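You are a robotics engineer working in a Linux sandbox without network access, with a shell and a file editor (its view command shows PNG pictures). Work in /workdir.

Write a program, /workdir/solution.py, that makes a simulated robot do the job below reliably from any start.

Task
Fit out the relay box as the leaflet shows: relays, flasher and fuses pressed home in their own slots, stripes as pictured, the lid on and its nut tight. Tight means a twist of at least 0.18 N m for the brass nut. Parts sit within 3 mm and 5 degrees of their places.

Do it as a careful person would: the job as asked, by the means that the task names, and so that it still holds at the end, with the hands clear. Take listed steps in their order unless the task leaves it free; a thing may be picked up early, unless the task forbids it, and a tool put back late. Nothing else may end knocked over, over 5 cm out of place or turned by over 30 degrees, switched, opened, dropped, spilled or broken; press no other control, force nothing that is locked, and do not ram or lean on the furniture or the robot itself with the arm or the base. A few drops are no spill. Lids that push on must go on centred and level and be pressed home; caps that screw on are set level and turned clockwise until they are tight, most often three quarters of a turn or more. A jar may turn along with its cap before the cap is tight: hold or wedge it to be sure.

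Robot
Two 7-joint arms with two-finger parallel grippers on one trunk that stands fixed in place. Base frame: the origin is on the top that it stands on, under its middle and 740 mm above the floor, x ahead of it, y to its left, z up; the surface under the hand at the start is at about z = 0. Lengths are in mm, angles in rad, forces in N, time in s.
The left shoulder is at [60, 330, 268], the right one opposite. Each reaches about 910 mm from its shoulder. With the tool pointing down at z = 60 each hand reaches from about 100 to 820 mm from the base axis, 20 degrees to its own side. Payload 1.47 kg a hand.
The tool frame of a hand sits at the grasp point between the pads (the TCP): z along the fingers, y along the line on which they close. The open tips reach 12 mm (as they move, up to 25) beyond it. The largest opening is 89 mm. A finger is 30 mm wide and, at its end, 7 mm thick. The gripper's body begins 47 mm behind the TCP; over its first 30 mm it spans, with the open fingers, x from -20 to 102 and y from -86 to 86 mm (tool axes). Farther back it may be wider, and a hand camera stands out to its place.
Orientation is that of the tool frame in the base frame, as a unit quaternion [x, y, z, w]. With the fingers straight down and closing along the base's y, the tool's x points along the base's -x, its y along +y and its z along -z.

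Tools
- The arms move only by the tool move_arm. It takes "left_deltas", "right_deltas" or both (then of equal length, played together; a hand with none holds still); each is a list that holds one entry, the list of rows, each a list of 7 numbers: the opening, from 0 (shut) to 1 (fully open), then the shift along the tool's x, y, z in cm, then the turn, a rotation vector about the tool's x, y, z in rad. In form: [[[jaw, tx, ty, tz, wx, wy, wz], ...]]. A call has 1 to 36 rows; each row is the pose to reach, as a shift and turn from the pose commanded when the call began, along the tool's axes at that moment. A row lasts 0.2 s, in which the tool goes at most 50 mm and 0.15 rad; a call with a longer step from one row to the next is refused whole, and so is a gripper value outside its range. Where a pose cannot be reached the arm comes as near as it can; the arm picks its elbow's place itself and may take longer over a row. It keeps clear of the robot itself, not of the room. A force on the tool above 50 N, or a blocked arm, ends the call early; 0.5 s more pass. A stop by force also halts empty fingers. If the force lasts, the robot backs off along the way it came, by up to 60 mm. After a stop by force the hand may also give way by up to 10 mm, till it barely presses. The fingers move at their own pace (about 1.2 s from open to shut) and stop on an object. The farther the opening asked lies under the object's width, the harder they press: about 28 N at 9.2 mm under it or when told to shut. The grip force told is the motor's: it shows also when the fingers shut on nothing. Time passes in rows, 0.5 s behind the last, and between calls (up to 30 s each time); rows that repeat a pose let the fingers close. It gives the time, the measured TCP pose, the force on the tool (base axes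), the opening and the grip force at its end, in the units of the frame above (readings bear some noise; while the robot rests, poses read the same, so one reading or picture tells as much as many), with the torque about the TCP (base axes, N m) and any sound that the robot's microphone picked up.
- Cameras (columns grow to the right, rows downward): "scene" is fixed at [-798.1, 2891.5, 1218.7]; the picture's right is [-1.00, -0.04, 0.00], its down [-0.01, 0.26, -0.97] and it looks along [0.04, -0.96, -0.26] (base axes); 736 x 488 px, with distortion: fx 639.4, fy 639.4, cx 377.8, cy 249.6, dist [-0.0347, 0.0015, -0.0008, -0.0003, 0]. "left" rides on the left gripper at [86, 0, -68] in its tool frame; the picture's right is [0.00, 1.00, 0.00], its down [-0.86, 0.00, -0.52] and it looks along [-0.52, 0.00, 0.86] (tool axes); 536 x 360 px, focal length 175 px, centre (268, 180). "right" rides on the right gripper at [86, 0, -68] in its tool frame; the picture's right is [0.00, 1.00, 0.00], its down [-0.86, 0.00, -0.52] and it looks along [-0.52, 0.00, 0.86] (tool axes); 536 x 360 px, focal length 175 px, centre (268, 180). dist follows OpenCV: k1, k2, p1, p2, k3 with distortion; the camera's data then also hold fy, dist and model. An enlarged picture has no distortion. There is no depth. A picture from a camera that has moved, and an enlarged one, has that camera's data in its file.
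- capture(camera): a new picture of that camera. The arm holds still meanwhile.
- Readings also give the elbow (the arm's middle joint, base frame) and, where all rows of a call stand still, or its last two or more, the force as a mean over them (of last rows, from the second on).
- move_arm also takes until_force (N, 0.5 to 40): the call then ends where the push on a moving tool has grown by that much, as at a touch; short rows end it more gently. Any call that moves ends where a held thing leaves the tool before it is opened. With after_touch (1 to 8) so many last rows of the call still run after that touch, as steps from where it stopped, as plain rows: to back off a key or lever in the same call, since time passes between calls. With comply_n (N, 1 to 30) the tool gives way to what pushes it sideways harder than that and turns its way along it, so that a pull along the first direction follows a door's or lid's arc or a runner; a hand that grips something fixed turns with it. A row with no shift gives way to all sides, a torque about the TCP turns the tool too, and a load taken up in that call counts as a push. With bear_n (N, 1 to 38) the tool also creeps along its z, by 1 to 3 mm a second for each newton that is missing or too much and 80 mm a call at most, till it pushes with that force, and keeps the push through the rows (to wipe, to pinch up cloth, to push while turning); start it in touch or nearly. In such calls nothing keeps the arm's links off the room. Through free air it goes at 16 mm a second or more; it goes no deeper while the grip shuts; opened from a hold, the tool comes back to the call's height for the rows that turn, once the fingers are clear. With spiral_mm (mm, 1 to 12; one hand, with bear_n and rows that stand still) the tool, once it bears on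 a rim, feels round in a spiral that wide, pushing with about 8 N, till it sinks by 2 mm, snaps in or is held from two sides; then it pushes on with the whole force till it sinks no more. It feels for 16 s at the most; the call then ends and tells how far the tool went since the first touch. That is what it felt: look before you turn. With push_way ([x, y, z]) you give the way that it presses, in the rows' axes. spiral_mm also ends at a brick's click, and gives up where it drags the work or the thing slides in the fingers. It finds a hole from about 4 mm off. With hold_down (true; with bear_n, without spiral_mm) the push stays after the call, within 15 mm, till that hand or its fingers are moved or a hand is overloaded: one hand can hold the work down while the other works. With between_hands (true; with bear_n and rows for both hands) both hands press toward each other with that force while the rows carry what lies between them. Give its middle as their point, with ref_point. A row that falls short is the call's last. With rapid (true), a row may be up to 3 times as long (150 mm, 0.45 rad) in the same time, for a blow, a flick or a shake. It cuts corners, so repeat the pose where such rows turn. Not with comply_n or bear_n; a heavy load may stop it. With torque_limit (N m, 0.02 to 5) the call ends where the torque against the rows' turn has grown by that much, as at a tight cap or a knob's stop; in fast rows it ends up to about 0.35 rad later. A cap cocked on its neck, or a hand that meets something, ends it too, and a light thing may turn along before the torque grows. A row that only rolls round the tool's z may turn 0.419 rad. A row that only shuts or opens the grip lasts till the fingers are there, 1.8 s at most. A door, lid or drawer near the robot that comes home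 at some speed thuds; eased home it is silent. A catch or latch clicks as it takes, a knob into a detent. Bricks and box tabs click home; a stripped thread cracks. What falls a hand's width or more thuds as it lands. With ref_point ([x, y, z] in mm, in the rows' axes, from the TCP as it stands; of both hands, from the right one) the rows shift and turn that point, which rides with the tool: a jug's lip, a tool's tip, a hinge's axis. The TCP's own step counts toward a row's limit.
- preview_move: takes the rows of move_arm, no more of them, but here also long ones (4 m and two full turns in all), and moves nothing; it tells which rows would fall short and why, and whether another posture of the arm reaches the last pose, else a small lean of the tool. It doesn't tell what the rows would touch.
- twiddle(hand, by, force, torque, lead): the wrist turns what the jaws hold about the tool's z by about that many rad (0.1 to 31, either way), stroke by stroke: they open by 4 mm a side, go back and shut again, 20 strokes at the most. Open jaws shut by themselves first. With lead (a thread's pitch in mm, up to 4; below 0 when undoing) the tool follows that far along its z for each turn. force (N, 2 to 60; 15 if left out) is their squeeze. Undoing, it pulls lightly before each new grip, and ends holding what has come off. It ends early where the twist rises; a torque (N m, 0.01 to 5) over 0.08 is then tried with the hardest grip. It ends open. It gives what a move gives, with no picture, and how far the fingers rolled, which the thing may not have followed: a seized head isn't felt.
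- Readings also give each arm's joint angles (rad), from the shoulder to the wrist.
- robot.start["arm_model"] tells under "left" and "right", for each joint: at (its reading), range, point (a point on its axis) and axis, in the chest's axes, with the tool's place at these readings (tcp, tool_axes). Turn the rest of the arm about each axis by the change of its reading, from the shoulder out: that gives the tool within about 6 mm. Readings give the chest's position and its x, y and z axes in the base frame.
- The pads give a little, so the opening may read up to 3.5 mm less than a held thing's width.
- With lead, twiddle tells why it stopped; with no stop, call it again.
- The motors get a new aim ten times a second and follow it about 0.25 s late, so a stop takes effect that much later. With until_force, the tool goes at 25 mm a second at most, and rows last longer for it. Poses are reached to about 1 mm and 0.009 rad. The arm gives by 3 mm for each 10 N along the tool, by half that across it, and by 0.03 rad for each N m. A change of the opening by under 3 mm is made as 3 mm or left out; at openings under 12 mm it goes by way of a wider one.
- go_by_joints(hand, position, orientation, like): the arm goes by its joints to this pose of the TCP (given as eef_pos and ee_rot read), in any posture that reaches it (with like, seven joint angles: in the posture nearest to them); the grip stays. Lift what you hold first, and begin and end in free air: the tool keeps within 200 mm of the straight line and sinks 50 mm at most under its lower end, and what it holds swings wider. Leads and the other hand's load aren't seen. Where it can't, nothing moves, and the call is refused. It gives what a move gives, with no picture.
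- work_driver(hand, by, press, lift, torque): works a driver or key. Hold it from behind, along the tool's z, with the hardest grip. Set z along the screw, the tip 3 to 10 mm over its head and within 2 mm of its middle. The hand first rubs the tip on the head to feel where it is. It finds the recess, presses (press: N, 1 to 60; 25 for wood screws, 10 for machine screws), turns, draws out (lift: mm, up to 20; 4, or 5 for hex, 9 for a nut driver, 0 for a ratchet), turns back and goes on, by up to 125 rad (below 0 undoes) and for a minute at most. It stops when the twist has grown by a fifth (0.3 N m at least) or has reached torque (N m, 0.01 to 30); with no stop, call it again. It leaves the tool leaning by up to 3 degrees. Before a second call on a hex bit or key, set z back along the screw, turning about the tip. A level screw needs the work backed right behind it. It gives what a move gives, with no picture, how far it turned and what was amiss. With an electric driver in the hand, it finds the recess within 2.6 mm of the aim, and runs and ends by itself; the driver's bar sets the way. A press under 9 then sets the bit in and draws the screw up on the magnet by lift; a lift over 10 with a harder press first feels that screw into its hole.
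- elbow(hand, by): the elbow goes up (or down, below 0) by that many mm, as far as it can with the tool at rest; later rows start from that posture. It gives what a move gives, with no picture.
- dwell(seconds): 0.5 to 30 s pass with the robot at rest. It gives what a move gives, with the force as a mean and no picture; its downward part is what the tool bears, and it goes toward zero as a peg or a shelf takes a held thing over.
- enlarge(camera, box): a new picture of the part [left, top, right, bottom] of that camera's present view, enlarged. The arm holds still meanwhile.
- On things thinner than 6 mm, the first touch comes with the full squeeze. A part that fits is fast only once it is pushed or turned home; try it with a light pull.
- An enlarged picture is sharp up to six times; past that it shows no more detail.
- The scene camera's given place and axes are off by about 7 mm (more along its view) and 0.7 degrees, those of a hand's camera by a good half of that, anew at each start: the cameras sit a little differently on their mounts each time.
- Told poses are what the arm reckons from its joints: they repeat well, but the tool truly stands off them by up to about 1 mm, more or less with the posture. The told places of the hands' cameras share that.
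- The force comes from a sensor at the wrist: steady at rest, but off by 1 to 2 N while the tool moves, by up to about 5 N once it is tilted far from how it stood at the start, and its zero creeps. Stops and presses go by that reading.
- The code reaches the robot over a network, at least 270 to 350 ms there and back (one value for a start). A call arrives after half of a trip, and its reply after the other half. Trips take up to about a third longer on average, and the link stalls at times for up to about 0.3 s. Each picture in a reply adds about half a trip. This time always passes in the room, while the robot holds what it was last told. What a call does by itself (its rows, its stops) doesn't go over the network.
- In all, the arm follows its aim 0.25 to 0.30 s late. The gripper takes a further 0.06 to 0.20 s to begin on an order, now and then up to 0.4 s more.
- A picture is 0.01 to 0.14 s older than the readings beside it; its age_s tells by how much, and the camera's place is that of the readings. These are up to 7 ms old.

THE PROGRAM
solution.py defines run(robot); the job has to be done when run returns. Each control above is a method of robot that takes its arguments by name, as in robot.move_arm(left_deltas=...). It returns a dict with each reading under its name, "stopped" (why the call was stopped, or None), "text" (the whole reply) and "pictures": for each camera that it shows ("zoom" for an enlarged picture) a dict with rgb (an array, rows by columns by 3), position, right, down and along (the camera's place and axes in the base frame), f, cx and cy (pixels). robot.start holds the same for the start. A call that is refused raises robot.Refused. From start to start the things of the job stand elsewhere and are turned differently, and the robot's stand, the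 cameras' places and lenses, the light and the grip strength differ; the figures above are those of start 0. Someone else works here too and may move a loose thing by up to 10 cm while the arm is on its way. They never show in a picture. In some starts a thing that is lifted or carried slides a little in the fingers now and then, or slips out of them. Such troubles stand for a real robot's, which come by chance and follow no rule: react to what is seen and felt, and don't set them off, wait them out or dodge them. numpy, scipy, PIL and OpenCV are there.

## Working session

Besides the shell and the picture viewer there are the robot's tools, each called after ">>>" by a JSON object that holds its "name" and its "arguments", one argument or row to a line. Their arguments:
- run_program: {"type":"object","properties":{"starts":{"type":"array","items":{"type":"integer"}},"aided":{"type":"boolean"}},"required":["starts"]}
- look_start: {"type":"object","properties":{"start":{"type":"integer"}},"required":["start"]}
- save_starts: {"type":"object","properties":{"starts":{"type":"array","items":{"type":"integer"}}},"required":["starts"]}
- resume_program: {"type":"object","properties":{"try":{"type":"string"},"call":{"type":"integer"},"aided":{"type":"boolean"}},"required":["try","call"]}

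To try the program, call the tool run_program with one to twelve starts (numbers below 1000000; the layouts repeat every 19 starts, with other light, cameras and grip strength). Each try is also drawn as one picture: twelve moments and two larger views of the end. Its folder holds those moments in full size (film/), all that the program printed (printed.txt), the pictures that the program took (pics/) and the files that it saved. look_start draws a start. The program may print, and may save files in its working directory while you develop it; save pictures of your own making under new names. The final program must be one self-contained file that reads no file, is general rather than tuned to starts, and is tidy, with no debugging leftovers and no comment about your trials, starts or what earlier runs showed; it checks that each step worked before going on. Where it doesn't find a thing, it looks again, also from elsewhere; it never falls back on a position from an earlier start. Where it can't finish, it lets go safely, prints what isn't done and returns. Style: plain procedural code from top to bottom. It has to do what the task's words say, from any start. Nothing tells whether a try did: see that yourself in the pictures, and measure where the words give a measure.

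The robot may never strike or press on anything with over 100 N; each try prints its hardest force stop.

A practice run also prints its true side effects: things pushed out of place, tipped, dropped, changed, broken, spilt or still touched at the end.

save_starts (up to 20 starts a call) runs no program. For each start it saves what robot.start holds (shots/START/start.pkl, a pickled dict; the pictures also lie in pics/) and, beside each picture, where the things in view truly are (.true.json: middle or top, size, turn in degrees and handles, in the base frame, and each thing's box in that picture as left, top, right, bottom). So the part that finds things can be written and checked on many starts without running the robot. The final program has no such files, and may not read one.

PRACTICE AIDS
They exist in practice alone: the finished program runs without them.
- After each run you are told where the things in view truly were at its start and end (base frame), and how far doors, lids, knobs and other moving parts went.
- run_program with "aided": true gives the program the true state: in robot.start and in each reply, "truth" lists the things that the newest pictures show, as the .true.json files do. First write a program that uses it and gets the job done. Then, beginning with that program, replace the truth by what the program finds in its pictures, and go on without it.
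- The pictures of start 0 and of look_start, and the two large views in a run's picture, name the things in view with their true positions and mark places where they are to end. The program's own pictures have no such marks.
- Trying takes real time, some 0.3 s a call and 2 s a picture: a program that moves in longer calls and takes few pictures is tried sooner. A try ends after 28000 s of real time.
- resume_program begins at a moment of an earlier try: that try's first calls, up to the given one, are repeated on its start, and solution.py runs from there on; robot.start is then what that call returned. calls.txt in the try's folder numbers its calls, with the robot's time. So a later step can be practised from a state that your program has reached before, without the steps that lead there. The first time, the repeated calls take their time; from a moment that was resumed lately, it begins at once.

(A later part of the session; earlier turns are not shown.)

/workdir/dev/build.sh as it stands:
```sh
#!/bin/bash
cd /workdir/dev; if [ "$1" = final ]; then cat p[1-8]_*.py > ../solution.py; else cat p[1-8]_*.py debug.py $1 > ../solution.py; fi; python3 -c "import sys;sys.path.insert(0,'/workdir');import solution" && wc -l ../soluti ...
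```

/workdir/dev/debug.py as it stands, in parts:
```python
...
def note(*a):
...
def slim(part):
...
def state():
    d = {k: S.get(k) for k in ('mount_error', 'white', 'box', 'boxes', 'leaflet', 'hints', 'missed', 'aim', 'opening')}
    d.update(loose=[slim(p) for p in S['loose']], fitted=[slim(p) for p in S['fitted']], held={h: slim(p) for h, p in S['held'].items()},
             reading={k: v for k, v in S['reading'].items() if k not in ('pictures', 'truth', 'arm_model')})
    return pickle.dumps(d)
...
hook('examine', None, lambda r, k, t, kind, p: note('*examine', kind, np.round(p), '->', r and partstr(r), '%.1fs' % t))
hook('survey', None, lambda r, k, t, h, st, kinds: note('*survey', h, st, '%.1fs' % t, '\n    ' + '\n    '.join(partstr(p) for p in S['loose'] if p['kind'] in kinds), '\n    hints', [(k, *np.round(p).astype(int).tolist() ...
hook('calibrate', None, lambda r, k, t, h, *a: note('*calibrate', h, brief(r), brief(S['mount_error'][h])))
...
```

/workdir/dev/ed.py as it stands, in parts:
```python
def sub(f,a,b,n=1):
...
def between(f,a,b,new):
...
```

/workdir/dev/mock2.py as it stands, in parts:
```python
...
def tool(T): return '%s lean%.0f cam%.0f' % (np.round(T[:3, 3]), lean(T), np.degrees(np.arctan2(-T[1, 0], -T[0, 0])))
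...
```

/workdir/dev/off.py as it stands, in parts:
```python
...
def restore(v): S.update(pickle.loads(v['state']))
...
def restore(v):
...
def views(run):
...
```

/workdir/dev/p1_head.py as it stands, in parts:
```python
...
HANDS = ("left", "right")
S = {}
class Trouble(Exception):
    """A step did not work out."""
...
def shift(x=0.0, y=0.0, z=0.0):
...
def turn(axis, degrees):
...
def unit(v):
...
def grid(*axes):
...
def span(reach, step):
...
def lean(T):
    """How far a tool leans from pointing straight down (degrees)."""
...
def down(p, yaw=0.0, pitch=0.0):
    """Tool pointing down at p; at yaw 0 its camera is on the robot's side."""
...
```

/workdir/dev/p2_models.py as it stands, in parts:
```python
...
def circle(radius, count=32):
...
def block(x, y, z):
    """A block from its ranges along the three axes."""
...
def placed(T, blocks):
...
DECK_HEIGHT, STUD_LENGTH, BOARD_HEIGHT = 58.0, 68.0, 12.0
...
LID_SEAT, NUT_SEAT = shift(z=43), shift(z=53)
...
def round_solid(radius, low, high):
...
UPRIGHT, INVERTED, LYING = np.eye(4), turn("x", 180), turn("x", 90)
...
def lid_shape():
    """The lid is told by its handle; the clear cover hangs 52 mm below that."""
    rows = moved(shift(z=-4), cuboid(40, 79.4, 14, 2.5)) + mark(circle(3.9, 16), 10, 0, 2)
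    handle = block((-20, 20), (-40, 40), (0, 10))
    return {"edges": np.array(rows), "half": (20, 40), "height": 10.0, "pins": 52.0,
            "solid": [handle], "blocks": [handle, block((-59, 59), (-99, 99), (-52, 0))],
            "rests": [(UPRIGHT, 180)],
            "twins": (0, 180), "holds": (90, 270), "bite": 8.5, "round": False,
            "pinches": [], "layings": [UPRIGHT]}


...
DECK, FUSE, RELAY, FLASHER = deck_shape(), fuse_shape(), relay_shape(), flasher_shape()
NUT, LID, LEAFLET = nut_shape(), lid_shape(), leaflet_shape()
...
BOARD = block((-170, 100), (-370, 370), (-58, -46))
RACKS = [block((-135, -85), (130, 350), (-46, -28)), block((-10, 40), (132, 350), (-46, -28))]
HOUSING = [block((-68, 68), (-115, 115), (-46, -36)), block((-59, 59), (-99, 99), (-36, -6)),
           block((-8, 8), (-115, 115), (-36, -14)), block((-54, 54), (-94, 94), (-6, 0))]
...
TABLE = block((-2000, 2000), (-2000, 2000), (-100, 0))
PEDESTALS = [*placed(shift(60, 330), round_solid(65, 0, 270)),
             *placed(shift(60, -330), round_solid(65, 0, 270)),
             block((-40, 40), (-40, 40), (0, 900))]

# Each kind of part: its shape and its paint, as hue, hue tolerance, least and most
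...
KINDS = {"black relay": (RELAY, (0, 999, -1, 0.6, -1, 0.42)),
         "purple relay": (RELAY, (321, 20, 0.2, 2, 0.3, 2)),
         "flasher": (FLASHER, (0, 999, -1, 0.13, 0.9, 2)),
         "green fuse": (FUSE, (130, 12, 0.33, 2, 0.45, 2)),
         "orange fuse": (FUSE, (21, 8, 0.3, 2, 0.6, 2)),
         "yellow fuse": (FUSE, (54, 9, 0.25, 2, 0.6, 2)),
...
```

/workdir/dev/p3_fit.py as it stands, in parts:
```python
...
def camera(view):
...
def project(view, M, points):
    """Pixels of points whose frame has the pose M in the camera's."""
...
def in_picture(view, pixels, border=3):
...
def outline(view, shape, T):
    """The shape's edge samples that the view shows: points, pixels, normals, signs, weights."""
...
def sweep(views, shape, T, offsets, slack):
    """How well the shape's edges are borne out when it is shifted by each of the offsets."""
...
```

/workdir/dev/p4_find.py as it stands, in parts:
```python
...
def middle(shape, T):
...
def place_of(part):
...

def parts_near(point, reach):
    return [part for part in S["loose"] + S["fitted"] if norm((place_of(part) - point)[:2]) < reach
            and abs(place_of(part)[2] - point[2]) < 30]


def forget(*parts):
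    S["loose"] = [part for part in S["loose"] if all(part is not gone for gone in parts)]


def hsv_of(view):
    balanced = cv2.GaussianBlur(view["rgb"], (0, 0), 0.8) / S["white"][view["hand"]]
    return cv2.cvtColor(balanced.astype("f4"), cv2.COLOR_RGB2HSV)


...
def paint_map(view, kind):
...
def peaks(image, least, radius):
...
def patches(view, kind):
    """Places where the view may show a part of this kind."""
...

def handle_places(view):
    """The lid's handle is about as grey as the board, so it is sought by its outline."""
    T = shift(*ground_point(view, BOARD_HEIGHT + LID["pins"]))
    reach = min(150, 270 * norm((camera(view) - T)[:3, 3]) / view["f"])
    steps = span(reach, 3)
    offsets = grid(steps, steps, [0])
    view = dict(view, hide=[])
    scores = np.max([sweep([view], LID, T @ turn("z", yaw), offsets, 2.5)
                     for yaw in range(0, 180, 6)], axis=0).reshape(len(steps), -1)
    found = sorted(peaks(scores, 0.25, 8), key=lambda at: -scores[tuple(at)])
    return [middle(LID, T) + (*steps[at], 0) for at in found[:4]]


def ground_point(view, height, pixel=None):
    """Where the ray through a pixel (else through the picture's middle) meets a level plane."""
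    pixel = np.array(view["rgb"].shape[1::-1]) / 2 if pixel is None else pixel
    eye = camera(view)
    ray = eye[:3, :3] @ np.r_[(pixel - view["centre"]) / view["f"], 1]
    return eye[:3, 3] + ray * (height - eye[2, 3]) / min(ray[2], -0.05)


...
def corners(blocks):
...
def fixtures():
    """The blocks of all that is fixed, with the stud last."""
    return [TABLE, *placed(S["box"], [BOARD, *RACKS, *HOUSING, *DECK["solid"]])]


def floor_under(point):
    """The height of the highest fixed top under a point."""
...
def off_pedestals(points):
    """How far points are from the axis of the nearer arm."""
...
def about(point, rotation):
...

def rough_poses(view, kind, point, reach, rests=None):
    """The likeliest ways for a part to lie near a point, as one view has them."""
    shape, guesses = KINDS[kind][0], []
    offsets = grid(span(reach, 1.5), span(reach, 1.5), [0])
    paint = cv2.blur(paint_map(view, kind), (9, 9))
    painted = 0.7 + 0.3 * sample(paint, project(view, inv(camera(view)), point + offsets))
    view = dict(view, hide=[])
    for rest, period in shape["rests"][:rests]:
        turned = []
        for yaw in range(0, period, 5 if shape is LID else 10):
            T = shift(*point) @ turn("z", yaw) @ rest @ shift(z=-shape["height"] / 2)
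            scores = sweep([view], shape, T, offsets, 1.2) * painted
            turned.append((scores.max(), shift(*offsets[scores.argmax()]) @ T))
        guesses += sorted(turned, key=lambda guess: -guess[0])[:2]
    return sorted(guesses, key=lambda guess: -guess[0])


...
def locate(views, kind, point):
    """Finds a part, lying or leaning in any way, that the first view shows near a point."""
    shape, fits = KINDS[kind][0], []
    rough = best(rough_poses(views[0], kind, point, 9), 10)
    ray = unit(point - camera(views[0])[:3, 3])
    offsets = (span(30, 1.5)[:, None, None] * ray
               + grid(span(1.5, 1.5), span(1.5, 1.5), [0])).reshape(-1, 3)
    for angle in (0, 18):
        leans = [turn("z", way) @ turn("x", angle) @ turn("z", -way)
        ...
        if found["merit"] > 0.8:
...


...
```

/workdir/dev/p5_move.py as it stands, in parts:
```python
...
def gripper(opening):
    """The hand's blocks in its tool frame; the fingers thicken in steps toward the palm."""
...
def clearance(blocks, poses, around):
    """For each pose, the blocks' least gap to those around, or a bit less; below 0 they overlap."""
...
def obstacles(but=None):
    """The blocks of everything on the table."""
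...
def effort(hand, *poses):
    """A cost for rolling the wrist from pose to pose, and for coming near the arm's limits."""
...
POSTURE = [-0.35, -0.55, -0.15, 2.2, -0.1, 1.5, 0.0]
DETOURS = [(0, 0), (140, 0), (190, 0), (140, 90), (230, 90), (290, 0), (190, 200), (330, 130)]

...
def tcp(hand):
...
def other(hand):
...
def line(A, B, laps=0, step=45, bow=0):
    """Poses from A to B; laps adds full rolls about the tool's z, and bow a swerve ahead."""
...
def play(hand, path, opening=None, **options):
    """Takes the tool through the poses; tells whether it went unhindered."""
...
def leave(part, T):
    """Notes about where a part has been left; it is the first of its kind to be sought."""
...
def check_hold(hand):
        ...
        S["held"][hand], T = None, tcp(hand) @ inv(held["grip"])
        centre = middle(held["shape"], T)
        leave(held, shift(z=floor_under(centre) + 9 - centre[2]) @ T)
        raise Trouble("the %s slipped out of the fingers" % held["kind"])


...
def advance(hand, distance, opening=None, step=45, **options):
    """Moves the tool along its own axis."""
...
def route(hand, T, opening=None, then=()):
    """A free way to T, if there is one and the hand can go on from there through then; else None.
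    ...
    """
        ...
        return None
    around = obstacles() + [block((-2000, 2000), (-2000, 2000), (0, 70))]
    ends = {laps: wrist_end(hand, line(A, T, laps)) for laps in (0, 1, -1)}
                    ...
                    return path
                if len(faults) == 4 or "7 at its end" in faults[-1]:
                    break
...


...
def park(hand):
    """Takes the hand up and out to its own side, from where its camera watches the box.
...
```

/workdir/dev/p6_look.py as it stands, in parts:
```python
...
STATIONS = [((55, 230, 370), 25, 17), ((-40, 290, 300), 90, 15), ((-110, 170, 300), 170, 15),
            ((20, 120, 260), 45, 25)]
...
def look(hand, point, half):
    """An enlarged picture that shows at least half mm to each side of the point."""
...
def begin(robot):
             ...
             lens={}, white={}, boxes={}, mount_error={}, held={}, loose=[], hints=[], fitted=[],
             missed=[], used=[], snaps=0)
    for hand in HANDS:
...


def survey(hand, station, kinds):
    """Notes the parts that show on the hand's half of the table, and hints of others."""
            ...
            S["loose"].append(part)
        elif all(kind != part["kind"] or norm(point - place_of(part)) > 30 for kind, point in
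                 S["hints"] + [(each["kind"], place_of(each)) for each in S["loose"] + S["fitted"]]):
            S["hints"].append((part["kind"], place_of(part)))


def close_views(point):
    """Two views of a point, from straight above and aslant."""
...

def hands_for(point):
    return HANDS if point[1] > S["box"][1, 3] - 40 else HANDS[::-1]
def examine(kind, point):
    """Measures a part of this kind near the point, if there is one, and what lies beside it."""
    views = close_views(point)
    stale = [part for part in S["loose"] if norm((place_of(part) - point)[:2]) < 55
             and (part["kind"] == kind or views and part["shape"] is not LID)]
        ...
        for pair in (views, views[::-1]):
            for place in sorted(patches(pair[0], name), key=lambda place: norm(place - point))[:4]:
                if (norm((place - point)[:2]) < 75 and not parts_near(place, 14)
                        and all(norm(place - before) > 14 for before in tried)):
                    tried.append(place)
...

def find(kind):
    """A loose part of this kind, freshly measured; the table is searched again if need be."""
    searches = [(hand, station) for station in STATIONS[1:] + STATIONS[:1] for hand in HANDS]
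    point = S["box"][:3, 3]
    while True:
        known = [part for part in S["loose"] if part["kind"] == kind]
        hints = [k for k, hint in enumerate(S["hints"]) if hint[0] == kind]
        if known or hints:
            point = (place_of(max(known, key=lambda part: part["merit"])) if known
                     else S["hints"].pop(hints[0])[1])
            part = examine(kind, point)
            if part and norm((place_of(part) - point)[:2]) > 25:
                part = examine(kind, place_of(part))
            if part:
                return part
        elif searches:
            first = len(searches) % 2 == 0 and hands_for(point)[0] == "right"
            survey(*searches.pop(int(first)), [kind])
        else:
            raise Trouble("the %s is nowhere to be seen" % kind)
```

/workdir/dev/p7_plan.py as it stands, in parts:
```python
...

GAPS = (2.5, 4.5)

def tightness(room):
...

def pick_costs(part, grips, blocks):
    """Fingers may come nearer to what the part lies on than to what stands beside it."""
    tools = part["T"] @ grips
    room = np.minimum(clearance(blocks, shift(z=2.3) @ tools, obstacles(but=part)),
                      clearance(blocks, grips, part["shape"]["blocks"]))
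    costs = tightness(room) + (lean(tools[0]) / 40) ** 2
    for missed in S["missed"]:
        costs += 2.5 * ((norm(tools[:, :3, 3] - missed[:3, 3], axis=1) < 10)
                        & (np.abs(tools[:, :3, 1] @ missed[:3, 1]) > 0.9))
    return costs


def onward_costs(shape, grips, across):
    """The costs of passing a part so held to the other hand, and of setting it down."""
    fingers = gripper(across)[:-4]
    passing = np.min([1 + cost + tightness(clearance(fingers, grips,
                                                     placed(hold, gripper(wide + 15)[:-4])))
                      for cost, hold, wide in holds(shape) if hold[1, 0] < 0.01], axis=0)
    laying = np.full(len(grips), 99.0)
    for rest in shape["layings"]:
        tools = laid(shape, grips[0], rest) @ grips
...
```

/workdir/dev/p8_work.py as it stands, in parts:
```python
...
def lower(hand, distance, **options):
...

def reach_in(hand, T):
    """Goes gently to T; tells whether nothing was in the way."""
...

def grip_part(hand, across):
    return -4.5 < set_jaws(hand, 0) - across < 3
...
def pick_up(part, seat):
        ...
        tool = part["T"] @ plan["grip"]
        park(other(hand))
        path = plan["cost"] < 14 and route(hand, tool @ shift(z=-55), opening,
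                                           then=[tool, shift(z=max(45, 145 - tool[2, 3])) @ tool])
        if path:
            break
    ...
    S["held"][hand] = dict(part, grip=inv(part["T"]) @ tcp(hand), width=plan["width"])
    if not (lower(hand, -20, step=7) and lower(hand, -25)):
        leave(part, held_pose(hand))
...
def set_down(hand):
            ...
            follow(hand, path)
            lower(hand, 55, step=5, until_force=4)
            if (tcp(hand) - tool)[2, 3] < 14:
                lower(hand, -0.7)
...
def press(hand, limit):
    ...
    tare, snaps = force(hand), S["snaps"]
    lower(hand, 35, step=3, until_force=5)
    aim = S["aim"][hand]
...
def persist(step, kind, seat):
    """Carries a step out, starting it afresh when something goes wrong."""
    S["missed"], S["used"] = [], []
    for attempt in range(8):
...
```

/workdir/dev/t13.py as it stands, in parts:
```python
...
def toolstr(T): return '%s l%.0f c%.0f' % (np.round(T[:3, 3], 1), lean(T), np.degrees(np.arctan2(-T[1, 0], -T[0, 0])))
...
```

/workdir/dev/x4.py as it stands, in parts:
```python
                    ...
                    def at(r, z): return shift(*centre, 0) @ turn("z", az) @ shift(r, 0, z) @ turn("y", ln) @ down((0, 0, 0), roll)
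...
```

View /workdir/v/a.png

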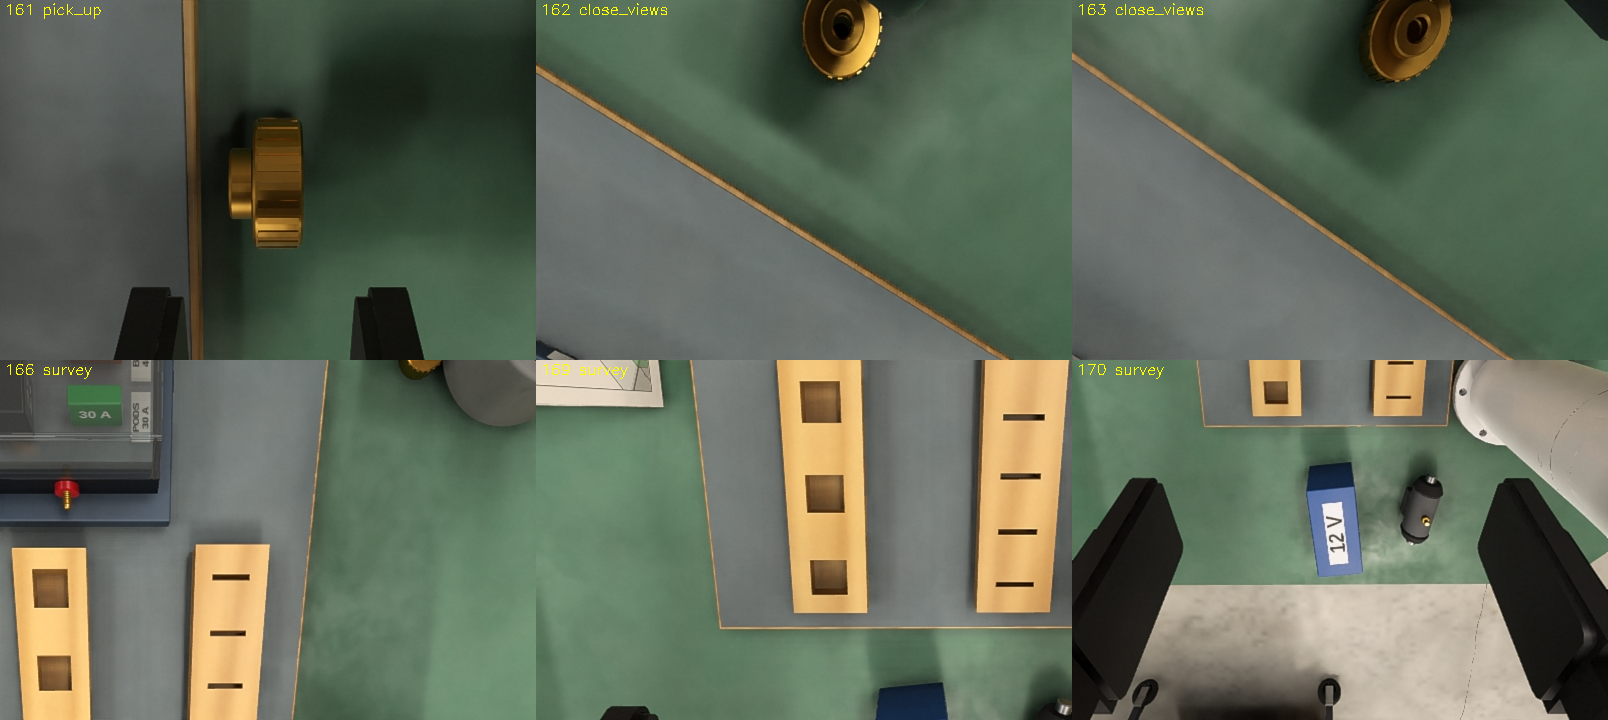

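View /workdir/runs/017_start28/film.png

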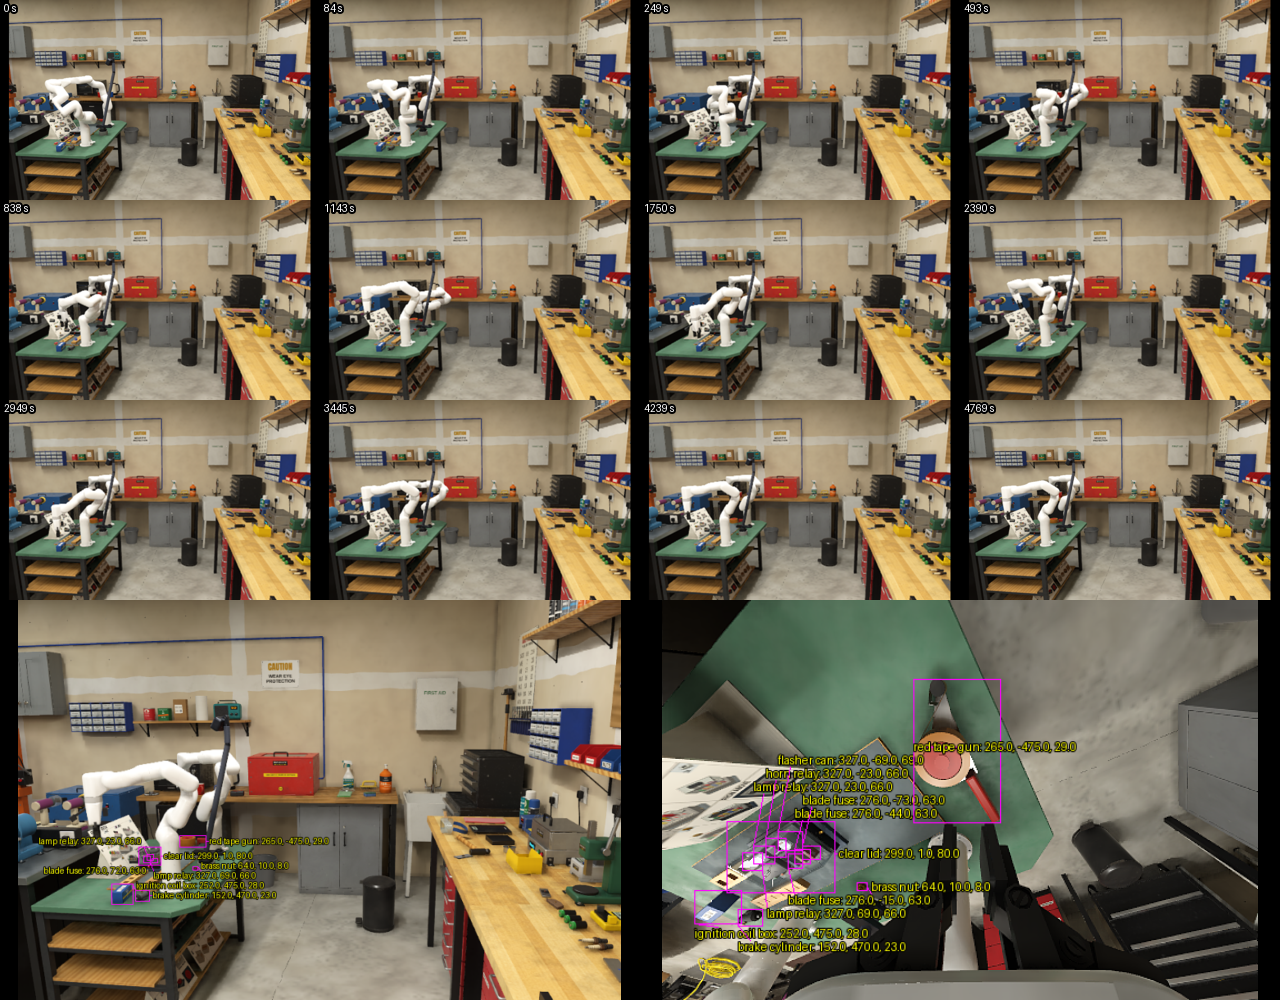

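```bash
cd /workdir && sed -n '353,359p' runs/017_start24/notes.txt | sed -e 's/  */ /g' | cut -c1-170; sed -n '347,353p' runs/017_start29/notes.txt | sed -e 's/  */ /g' | cut -c1-170; for s in 24 29; do p=$(grep 'pic .* pick_up' runs/017_start$s/notes.txt | sed -n 5p | sed -e 's/.*pic \([0-9]*\).*/\1/'); echo $s $p; python3 dev/t13.py 017_start$s $p 'green fuse' | head -4; done; grep -n '\*' runs/017_start29/notes.txt | sed -e 's/  */ /g' | cut -c1-130 | sed -n '24,56p'
```

```text
[447 #258] *examine green fuse [411. 349. 6.] -> green fuse [412. 349. 7.] z[ 0.94 0. -0.34] m0.86 4.0s
[454 #260] mv4 l [422.8 349.4 84.6] l5 c-180 F [0.1, 0.0, -0.2] w 38.0 g 0.0 q 0.1 -0.0 -0.1 2.5 -0.0 0.7 -0.0 
[454 #261] pic 57 l pick_up
[458 #262] mv11 l [417.8 349.5 30.7] l5 c180 F [0.2, -0.1, -0.2] w 38.0 g 0.0 q 0.1 0.1 -0.1 2.6 0.0 0.6 -0.1 {'until_force': 6}
[460 #263] mv1 l [418.5 350. 29.7] l5 c180 F [0.1, -0.1, 0.1] w 0.0 g 21.0 q 0.1 0.1 -0.1 2.6 0.0 0.5 -0.1 
[462 #264] mv1 l [418.7 349. 29.9] l5 c180 F [0.0, -0.2, -0.2] w 38.0 g 0.0 q 0.1 0.1 -0.1 2.6 0.0 0.5 -0.1 
[462 #264] *TROUBLE in pick_up the fingers missed the green fuse
[440 #256] *examine green fuse [404. 407. 7.] -> green fuse [405. 407. 13.] z[ 0.32 -0.93 -0.18] m0.79 1.6s
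[446 #258] mv7 l [416.4 403.1 89.6] l11 c-162 F [-0.1, -0.1, -0.1] w 43.7 g 0.1 q -0.2 -0.1 0.1 2.6 -0.3 0.6 0.4 
[446 #259] pic 57 l pick_up
[450 #260] mv12 l [415. 413.7 34.9] l11 c-161 F [0.1, -0.2, 0.0] w 43.7 g 0.1 q -0.2 0.1 0.0 2.6 -0.4 0.5 0.5 {'until_force': 6}
[451 #261] mv1 l [416.4 413.1 36.2] l11 c-161 F [1.3, -0.6, 2.1] w 22.9 g 28.0 q -0.2 0.1 0.0 2.6 -0.4 0.5 0.5 
[453 #262] mv1 l [415.1 413.1 35.2] l11 c-161 F [0.0, -0.2, 0.4] w 43.2 g 0.1 q -0.2 0.1 0.0 2.6 -0.4 0.5 0.5 
[453 #262] *TROUBLE in pick_up the fingers missed the green fuse
24 57
green fuse [412. 349.   7.] z[ 0.94  0.   -0.34] m0.86
4.5 l lay 29.2 4.5 [418.5 349.4  30.1] l5 c-180 [(8, 10, 1.9), (6, 10, 3.9), (10, 10, 14.8)]
5.3 l lay 29.2 4.5 [412.  349.4  32.6] l10 c-180 [(8, 10, 2.8), (6, 10, 4.0), (10, 10, 13.7)]
5.4 l lay 29.2 4.5 [418.5 349.4  30.1] l5 c0 [(9, 10, 1.9), (7, 10, 3.9), (10, 10, 14.8)]
29 57
green fuse [405. 407.  13.] z[ 0.32 -0.93 -0.18] m0.79
3.9 l lay 34.3 4.5 [415.  412.9  35.4] l11 c-161 [(4, 10, 4.8), (2, 10, 11.1), (6, 10, 11.8)]
4.0 l lay 34.3 4.5 [402.8 408.7  35. ] l34 c-167 [(6, 10, 8.3), (8, 10, 8.5), (4, 10, 14.2)]
4.0 l lay 34.3 4.5 [409.4 410.5  37.5] l20 c-164 [(6, 10, 10.8), (4, 10, 12.2), (2, 10, 12.9)]
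294:[386 #214] *picked flasher l fit cost 0.2 w30 gap4.5 [311.9 263.4 74.2] l0 c135
325:[415 #236] *inserted snaps 4
338:[431 #248] *top 0.5 snaps 4
339:[431 #248] *STEP green fuse [-22. 72.5 0. ]
347:[440 #256] *examine green fuse [404. 407. 7.] -> green fuse [405. 407. 13.] z[ 0.32 -0.93 -0.18] m0.79 1.6s
353:[453 #262] *TROUBLE in pick_up the fingers missed the green fuse
362:[464 #270] *examine green fuse [405. 407. 13.] -> green fuse [407. 420. 11.] z[ 0.69 -0.72 -0.01] m0.92 1.9s
369:[480 #277] *picked green fuse l lay cost 4.6 w34 gap4.5 [397.9 420. 32. ] l39 c-136
390:[515 #294] *examine green fuse [367. 361. 23.] -> green fuse [370. 360. 16.] z[ 0.02 1. -0. ] m0.97 7.6s
397:[534 #301] *picked green fuse l lay cost 3.4 w34 gap4.5 [381.9 353. 37.6] l0 c179
410:[556 #314] *examine green fuse [157. 121. 17.] -> green fuse [157. 120. 16.] z[-0.01 1. -0. ] m0.87 2.3s
417:[571 #321] *picked green fuse l pass cost 2.2 w29 gap4.5 [157.6 102.5 37.6] l0 c91
469:[635 #364] *inserted snaps 5
481:[649 #375] *top 0.8 snaps 5
482:[649 #375] *STEP orange fuse [-22. 43.5 0. ]
495:[664 #384] *examine orange fuse [270. 267. 16.] -> orange fuse [270. 266. 16.] z[ 0.04 -1. -0. ] m0.88 6.0s
502:[682 #391] *picked orange fuse l lay cost 4.0 w34 gap4.5 [263.7 272.1 40.3] l15 c-178
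514:[704 #404] *examine orange fuse [148. 105. 17.] -> orange fuse [147. 105. 16.] z[-0.86 -0.51 -0. ] m0.99 1.1s
521:[719 #411] *picked orange fuse l pass cost 2.3 w29 gap4.5 [162.9 114.2 37.6] l0 c-150
573:[780 #454] *inserted snaps 6
584:[793 #464] *top 0.8 snaps 6
585:[793 #464] *STEP yellow fuse [-22. 14.5 0. ]
596:[808 #473] *examine yellow fuse [251. 325. 16.] -> yellow fuse [251. 326. 16.] z[-0.32 0.95 -0. ] m0.93 4.4s
603:[826 #480] *picked yellow fuse l lay cost 3.9 w34 gap4.5 [246.7 317.8 40.1] l15 c-162
616:[851 #494] *examine yellow fuse [147. 87. 16.] -> yellow fuse [147. 88. 16.] z[-0.86 0.51 -0. ] m0.86 1.0s
623:[864 #501] *picked yellow fuse l pass cost 2.5 w29 gap4.5 [162.5 78.4 37.6] l0 c149
673:[924 #542] *inserted snaps 7
684:[937 #552] *top 0.6 snaps 7
685:[937 #552] *STEP blue fuse [-22. -14.5 0. ]
693:[950 #560] *examine blue fuse [245. 406. 16.] -> blue fuse [245. 407. 16.] z[ 1. 0.07 -0. ] m0.93 1.1s
700:[962 #567] *picked blue fuse l lay cost 4.1 w29 gap4.5 [241.1 406.2 40.5] l15 c-176
715:[986 #580] *examine blue fuse [158. -50. 21.] -> blue fuse [158. -51. 16.] z[ 0.01 -1. 0. ] m0.79 6.5s
722:[1005 #587] *picked blue fuse r pass cost 2.8 w29 gap4.5 [157.4 -33.3 37.5] l0 c-90
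```

```bash
cd /workdir && cat > dev/t14.py <<'EOF'
exec(open('/workdir/dev/off.py').read())
def hole_map(view):
    radius = 3.9 * view["f"] / norm(camera(view)[:3, 3] - ground_point(view, 74))
    grey = cv2.GaussianBlur(np.log(view["rgb"].mean(2, dtype="f4") + 8), (0, 0), 0.25 * radius)
    size = int(1.8 * radius + 0.5)
    ring = cv2.circle(np.zeros((2 * size + 1,) * 2, "u1"), (size, size), size, 1)
    return cv2.erode(grey, ring) - cv2.GaussianBlur(grey, (0, 0), 0.3 * radius), radius
for run in sys.argv[1:]:
    V=views(run); out=[]
    for i,v in enumerate(V):
        if v['name'] not in ('survey','close_views') or i>200: continue
        restore(v)
        lid=[t for t in v['truth'] or [] if t['name']=='clear lid']
        if not lid or lid[0]['centre'][2]>46: continue
        c=np.array([*lid[0]['centre'][:2],74.]); u=project(v,inv(camera(v)),c)
        if not in_picture(v,u,12): continue
        H,r=hole_map(v); P=peaks(H,0.15,2*r); sc=H[tuple(P.T)]; d=norm(P[:,::-1]-u,axis=1)/r
        t=sc[d<2].max() if (d<2).any() else 0
        out.append('%s%.2f/%d/%d'%(v['name'][0],t,(sc>t).sum(),(sc>.3).sum()))
    print(run,*out)
EOF
python3 dev/t14.py 015_start21 015_start26 015_start27 015_start31 015_start34 015_start22 015_start30 015_start36 017_start19 017_start24 017_start25 017_start29 2>&1 | cut -c1-200
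```

```text
015_start21 s1.10/0/4 c0.55/0/2 c1.08/0/2
015_start26 s0.91/1/5 s0.99/0/3 c0.56/0/1 c1.07/0/3
015_start27 s0.50/3/5 s0.51/13/17 s0.52/0/3
015_start31 s0.97/0/4 s1.02/0/3 c0.00/1/1 c1.68/0/3
015_start34 s0.59/12/13 s0.55/0/2 c0.21/1/0 c1.35/0/2
Traceback (most recent call last):
  File "/workdir/dev/t14.py", line 9, in <module>
    V=views(run); out=[]
  File "<string>", line 43, in views
  File "<string>", line 23, in views_of
  File "/workdir/dev/rect.py", line 3, in load
    f=open(sorted(glob.glob('/workdir/runs/'+n+('' if 'start' in n else '*')))[-1]+'/log.pkl','rb'); L=[]
FileNotFoundError: [Errno 2] No such file or directory: '/workdir/runs/015_start22/log.pkl'
```

```bash
cd /workdir && python3 - <<'EOF'
exec(open('dev/ed.py').read())
# models
sub('p2_models.py','''            "rests": [(UPRIGHT, 180)],
''','''            "rests": [(UPRIGHT, 180)] + [(turn(axis, tilt), 360) for axis in "xy"
                                         for tilt in (25, 45)],
''')
sub('p2_models.py','''PEDESTALS = [*placed(shift(60, 330), round_solid(65, 0, 270)),
             *placed(shift(60, -330), round_solid(65, 0, 270)),
             block((-40, 40), (-40, 40), (0, 900))]
''','''UNSEEN = block((-2000, 2000), (-2000, 2000), (0, 70))
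PEDESTALS = [*placed(shift(60, 330), round_solid(65, 0, 270)),
             *placed(shift(60, -330), round_solid(65, 0, 270)),
             *round_solid(45, 0, 50), block((-90, 15), (-15, 15), (0, 900))]
''')
# finding
between('p4_find.py','def parts_near','def hsv_of','''def parts_near(point, reach):
    known = S["loose"] + [part for part in S["fitted"] if part["shape"] is not LID]
    return [part for part in known if norm((place_of(part) - point)[:2]) < reach
            and abs(place_of(part)[2] - point[2]) < 30]


def forget(*parts):
    for name in ("loose", "hints"):
        S[name] = [part for part in S[name] if all(part is not gone for gone in parts)]


''')
between('p4_find.py','def handle_places','def ground_point','''def hole_places(view, height):
    """Where the view shows small dark holes in a grey face, taken to be at this height."""
    radius = 3.9 * view["f"] / norm(camera(view)[:3, 3] - ground_point(view, height))
    grey = cv2.GaussianBlur(np.log(view["rgb"].mean(2, dtype="f4") + 8), (0, 0), 0.3 * radius)
    size = int(1.8 * radius + 0.5)
    ring = cv2.circle(np.zeros((2 * size + 1,) * 2, "u1"), (size, size), size, 1)
    depth = cv2.GaussianBlur(cv2.erode(grey, ring) - grey, (0, 0), 0.2 * radius)
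    painted = cv2.GaussianBlur(paint_map(view, "lid"), (0, 0), 2 * radius) > 0.3
    return [ground_point(view, height, at[::-1]) for at in peaks(depth * painted, 0.2, 2 * radius)]


def handle_places(view):
    """The lid's handle is about as grey as the board; it is sought by its hole and its outline."""
    T = shift(*ground_point(view, BOARD_HEIGHT + LID["pins"]))
    holes = [hole - (0, 0, 5) for hole in hole_places(view, T[2, 3] + LID["height"])]
    steps = span(min(150, 270 * norm((camera(view) - T)[:3, 3]) / view["f"]), 3)
    offsets = grid(steps, steps, [0])
    view = dict(view, hide=[])
    scores = np.max([sweep([view], LID, T @ turn("z", yaw), offsets, 2.5)
                     for yaw in range(0, 180, 6)], axis=0).reshape(len(steps), -1)
    found = sorted(peaks(scores, 0.25, 8), key=lambda at: -scores[tuple(at)])
    places = [middle(LID, T) + (*steps[at], 0) for at in found[:3]]
    return holes + [place for place in places if all(norm(place - hole) > 14 for hole in holes)]


''')
sub('p4_find.py','''    return [TABLE, *placed(S["box"], [BOARD, *RACKS, *HOUSING, *DECK["solid"]])]
''','''    covered = any(part["shape"] is LID for part in S["fitted"])
    cover = placed(LID_SEAT, LID["blocks"]) if covered else []
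    return [TABLE, *placed(S["box"], [BOARD, *RACKS, *HOUSING, *cover, *DECK["solid"]])]
''')
sub('p4_find.py','''def rough_poses(view, kind, point, reach, rests=None):
    """The likeliest ways for a part to lie near a point, as one view has them."""
    shape, guesses = KINDS[kind][0], []
    offsets = grid(span(reach, 1.5), span(reach, 1.5), [0])
''','''def ray_offsets(view, point, depths, reach):
    """Shifts along the view's ray through a point, and up to reach beside it."""
    along = np.multiply.outer(depths, unit(point - camera(view)[:3, 3]))
    return (along[:, None] + grid(span(reach, 1.5), span(reach, 1.5), [0])).reshape(-1, 3)


def rough_poses(view, kind, point, reach, rests=None):
    """The likeliest ways for a part to lie near a point, as one view has them."""
    shape, guesses = KINDS[kind][0], []
    depths, reach = (np.arange(-72, 25, 12), 4.5) if shape is LID and not rests else ([0], reach)
    offsets = ray_offsets(view, point, depths, reach)
''')
sub('p4_find.py','''    ray = unit(point - camera(views[0])[:3, 3])
    offsets = (span(30, 1.5)[:, None, None] * ray
               + grid(span(1.5, 1.5), span(1.5, 1.5), [0])).reshape(-1, 3)
''','''    offsets = ray_offsets(views[0], point, span(30, 1.5), 1.5)
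''')
# moving
sub('p5_move.py','DETOURS = [(0, 0), (140, 0), (190, 0), (140, 90), (230, 90), (290, 0), (190, 200), (330, 130)]',
'''DETOURS = [(0, 0), (140, 0), (190, 0), (240, 0), (140, 90), (240, 90), (290, 0), (190, 200),
           (330, 130)]''')
sub('p5_move.py','''obstacles() + [block((-2000, 2000), (-2000, 2000), (0, 70))]''','obstacles() + [UNSEEN]')
sub('p5_move.py','len(faults) == 4','len(faults) == 5')
sub('p5_move.py','''        centre = middle(held["shape"], T)
        leave(held, shift(z=floor_under(centre) + 9 - centre[2]) @ T)
''','''        lowest = corners(placed(T, held["shape"]["blocks"]))[:, 2].min()
        leave(held, shift(z=floor_under(middle(held["shape"], T)) - lowest) @ T)
''')
# looking
sub('p6_look.py','''        elif all(kind != part["kind"] or norm(point - place_of(part)) > 30 for kind, point in
                 S["hints"] + [(each["kind"], place_of(each)) for each in S["loose"] + S["fitted"]]):
            S["hints"].append((part["kind"], place_of(part)))
''','''        elif all(each["kind"] != part["kind"] or norm(place_of(each) - place_of(part)) > 30
                 for each in S["loose"] + S["fitted"] + S["hints"]):
            S["hints"].append(dict(part, merit=part["merit"] / 2, views=[]))
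''')
between('p6_look.py','def close_views','def hands_for','''def close_views(point, half):
    """Two views of a point, from above and aslant; if need be the hand leans away from the trunk."""
    pairs = [(cost + tilt / 20, about(point, turn("y", tilt)) @ down(point, yaw)
              @ shift(-75, 0, -80 - half), aside)
             for cost, aside in ((0, shift(85)), (0.4, shift(10, 85)), (0.4, shift(10, -85)))
             for yaw in range(0, 360, 30) for tilt in (0, 30)]
    for hand in hands_for(point):
        park(other(hand))
        pairs.sort(key=lambda pair: pair[0] + effort(hand, pair[1], pair[1] @ pair[2]))
        for _, first, aside in pairs[:50]:
            second = first @ aside
            room = clearance(gripper(60), line(first, second), obstacles() + [UNSEEN])
            path = room.min() > 10 and route(hand, first, 60, then=[second])
            if path:
                follow(hand, path, 60)
                view = look(hand, point, half)
                follow(hand, line(first, second))
                return [view, look(hand, point, half)]
    return None


''')
sub('p6_look.py','''    views = close_views(point)
''','''    half = 58 + max(KINDS[kind][0]["half"])
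    views = close_views(point, half)
''')
sub('p6_look.py','''            for place in sorted(patches(pair[0], name), key=lambda place: norm(place - point))[:4]:
                if (norm((place - point)[:2]) < 75 and not parts_near(place, 14)
''','''            places = sorted(patches(pair[0], name), key=lambda place: norm(place - point))
            for place in places[:4] + [point] * (name == kind):
                if (norm((place - point)[:2]) < 1.2 * half and not parts_near(place, 14)
''')
between('p6_look.py','def find(kind)',None,'''def find(kind):
    """A loose part of this kind, freshly measured; the table is searched again if need be."""
    while True:
        leads = [part for part in S["loose"] + S["hints"] if part["kind"] == kind]
        if leads:
            lead = max(leads, key=lambda part: part["merit"])
            part = examine(kind, place_of(lead))
            forget(lead)
            if part and norm((place_of(part) - place_of(lead))[:2]) > 25:
                part = examine(kind, place_of(part))
            if part:
                return part
        elif S["searches"] < 2 * len(STATIONS):
            S["searches"] += 1
            for hand in HANDS:
                survey(hand, STATIONS[S["searches"] % len(STATIONS)], [kind])
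        else:
            raise Trouble("the %s is nowhere to be seen" % kind)
''')
sub('p6_look.py','missed=[], used=[], snaps=0)','missed=[], used=[], searches=0, snaps=0)')
# planning
sub('p7_plan.py','GAPS = (2.5, 4.5)','GAPS = (1.5, 2.5, 4.5)')
between('p7_plan.py','def pick_costs','def onward_costs','''def pick_costs(part, grips, blocks):
    """Fingers may come nearer to what the part lies on than to what stands beside it.

    The arm will not take its tool close to the pedestals or the mast, and grips that have
    failed before are tried again only late.
    """
    tools = part["T"] @ grips
    points = tools[:, :3, 3]
    room = np.minimum(clearance(blocks, shift(z=2.3) @ tools, obstacles(but=part)),
                      clearance(blocks, grips, part["shape"]["blocks"]))
    barred = np.maximum(112 - off_pedestals(points), 80 - norm(points[:, :2], axis=1))
    costs = tightness(room) + (lean(tools[0]) / 40) ** 2 + barred.clip(0) / 2
    for missed in S["missed"]:
        alike = (norm(points - missed[:3, 3], axis=1) < 10) & (
            np.abs(tools[:, :3, 1] @ missed[:3, 1]) > 0.9)
        costs += alike * np.where(tools[:, :3, 2] @ missed[:3, 2] > 0.98, 2.5, 0.5)
    return costs


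''')
# work
between('p8_work.py','def reach_in','def grip_part','''def creep(hand, T, last, touch):
    """Goes gently toward T, very slowly over the last mm; tells whether it touched something."""
    near = shift(*last * unit((S["aim"][hand] - T)[:3, 3])) @ T
    return not play(hand, line(S["aim"][hand], near, step=3.3) + line(near, T, step=1.7),
                    until_force=touch)


def reach_in(hand, T):
    """Tells whether the open fingers got to T, or very nearly."""
    touched = creep(hand, T, 6, 6)
    short = norm((tcp(hand) - T)[:3, 3])
    if touched:
        advance(hand, -0.7)
    return short < 2.5


''')
sub('p8_work.py','''        park(other(hand))
        path = plan["cost"] < 14 and route(hand, tool @ shift(z=-55), opening,
                                           then=[tool, shift(z=max(45, 145 - tool[2, 3])) @ tool])
''','''        out = shift(z=20) @ tool @ shift(z=-30)
        park(other(hand))
        path = plan["cost"] < 16 and route(hand, tool @ shift(z=-55), opening, then=[
            tool, shift(z=20) @ tool, out, shift(z=max(0, 145 - out[2, 3])) @ out])
''')
sub('p8_work.py','lower(hand, -20, step=7) and lower(hand, -25)','lower(hand, -20, step=7) and advance(hand, -30)')
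sub('p8_work.py','''            lower(hand, 55, step=5, until_force=4)
''','''            creep(hand, shift(z=-9) @ tool, 14, 4)
''')
sub('p8_work.py','lower(hand, 35, step=3, until_force=5)','lower(hand, 35, step=2.2, until_force=5)')
sub('p8_work.py','''S["missed"], S["used"] = [], []''','''S.update(missed=[], used=[], searches=0)''')
# debug
sub('debug.py',"'leaflet', 'hints', 'missed'","'leaflet', 'missed'")
sub('debug.py',"d.update(loose=","d.update(hints=[slim(p) for p in S['hints']], loose=")
sub('debug.py',"[(k, *np.round(p).astype(int).tolist()) for k, p in S['hints'] if k in kinds]","[(p['kind'], *np.round(place_of(p)).astype(int).tolist()) for p in S['hints'] if p['kind'] in kinds]")
EOF
cat > dev/x5.py <<'EOF'

# drop test: each part is let go once, somewhere on its way
PLUGS = [PLUGS[0], PLUGS[3], PLUGS[4], PLUGS[5]]
DROPPED = set()
_follow = follow
def follow(hand, path, opening=None):
    held = S["held"][hand]
    if held and held["kind"] not in DROPPED:
        rng = np.random.default_rng(int(S["reading"]["time_s"] * 10))
        caller = [f.name for f in traceback.extract_stack()]
        if "approach" in caller or rng.random() < 0.5:
            DROPPED.add(held["kind"])
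            k = min(len(path), 1 + int(rng.random() * 1.25 * len(path)))
            _follow(hand, path[:k])
            note('*DROP', held["kind"], toolstr(tcp(hand)))
            S["opening"][hand] = held["width"] + 8
            play(hand, [S["aim"][hand]] * 3)
            S["opening"][hand] = 0
            play(hand, [S["aim"][hand]])
            if k == len(path): return
            path = path[k:]
    _follow(hand, path, opening)
EOF
dev/build.sh x5.py; python3 dev/t13.py 017_start22 112 'yellow fuse' | head -5;  python3 dev/t13.py 017_start25 155 nut | head -8 | cut -c1-70
```

```text
1858 ../solution.py
yellow fuse [254. 162.  16.] z[ 0.93  0.36 -0.  ] m0.99
5.6 l lay 34.3 1.5 [249.1 156.2  37.1] l0 c111 [(0, 4, 0.9), (0, 2, 2.8), (2, 4, 3.0)]
6.2 l lay 34.3 1.5 [249.1 156.2  37.1] l0 c-69 [(1, 4, 0.9), (1, 2, 2.8), (3, 4, 3.0)]
6.9 r lay 34.3 1.5 [249.1 156.2  37.1] l0 c-69 [(1, 4, 0.9), (1, 2, 2.8), (3, 4, 3.0)]
7.1 r lay 34.3 1.5 [249.1 156.2  37.1] l0 c111 [(0, 4, 0.9), (0, 2, 2.8), (2, 4, 3.0)]
nut [ 160. -343.   20.] z[ 0. -0.  1.] m0.63
4.2 r lay 26.6 4.5 [ 172.  -344.7   42.2] l30 c172 [(9, 11, 44.2), (10
4.4 r lay 26.6 4.5 [ 171.3 -338.7   42.2] l30 c-158 [(9, 11, 62.4), (1
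4.5 r lay 26.6 4.5 [ 169.6 -350.2   42.2] l30 c142 [(11, 11, 14.7), (1
4.9 r lay 26.6 4.5 [ 171.3 -338.7   42.2] l30 c22 [(8, 11, 62.4), (0, 
4.9 r lay 26.6 4.5 [ 169.6 -350.2   42.2] l30 c-38 [(10, 11, 24.7), (8
5.1 r lay 26.6 4.5 [ 172.  -344.7   42.2] l30 c-8 [(8, 11, 44.2), (10,
5.3 r lay 26.6 4.5 [ 171.6 -338.6   42.5] l45 c22 [(14, 38, 46.5), (14
```

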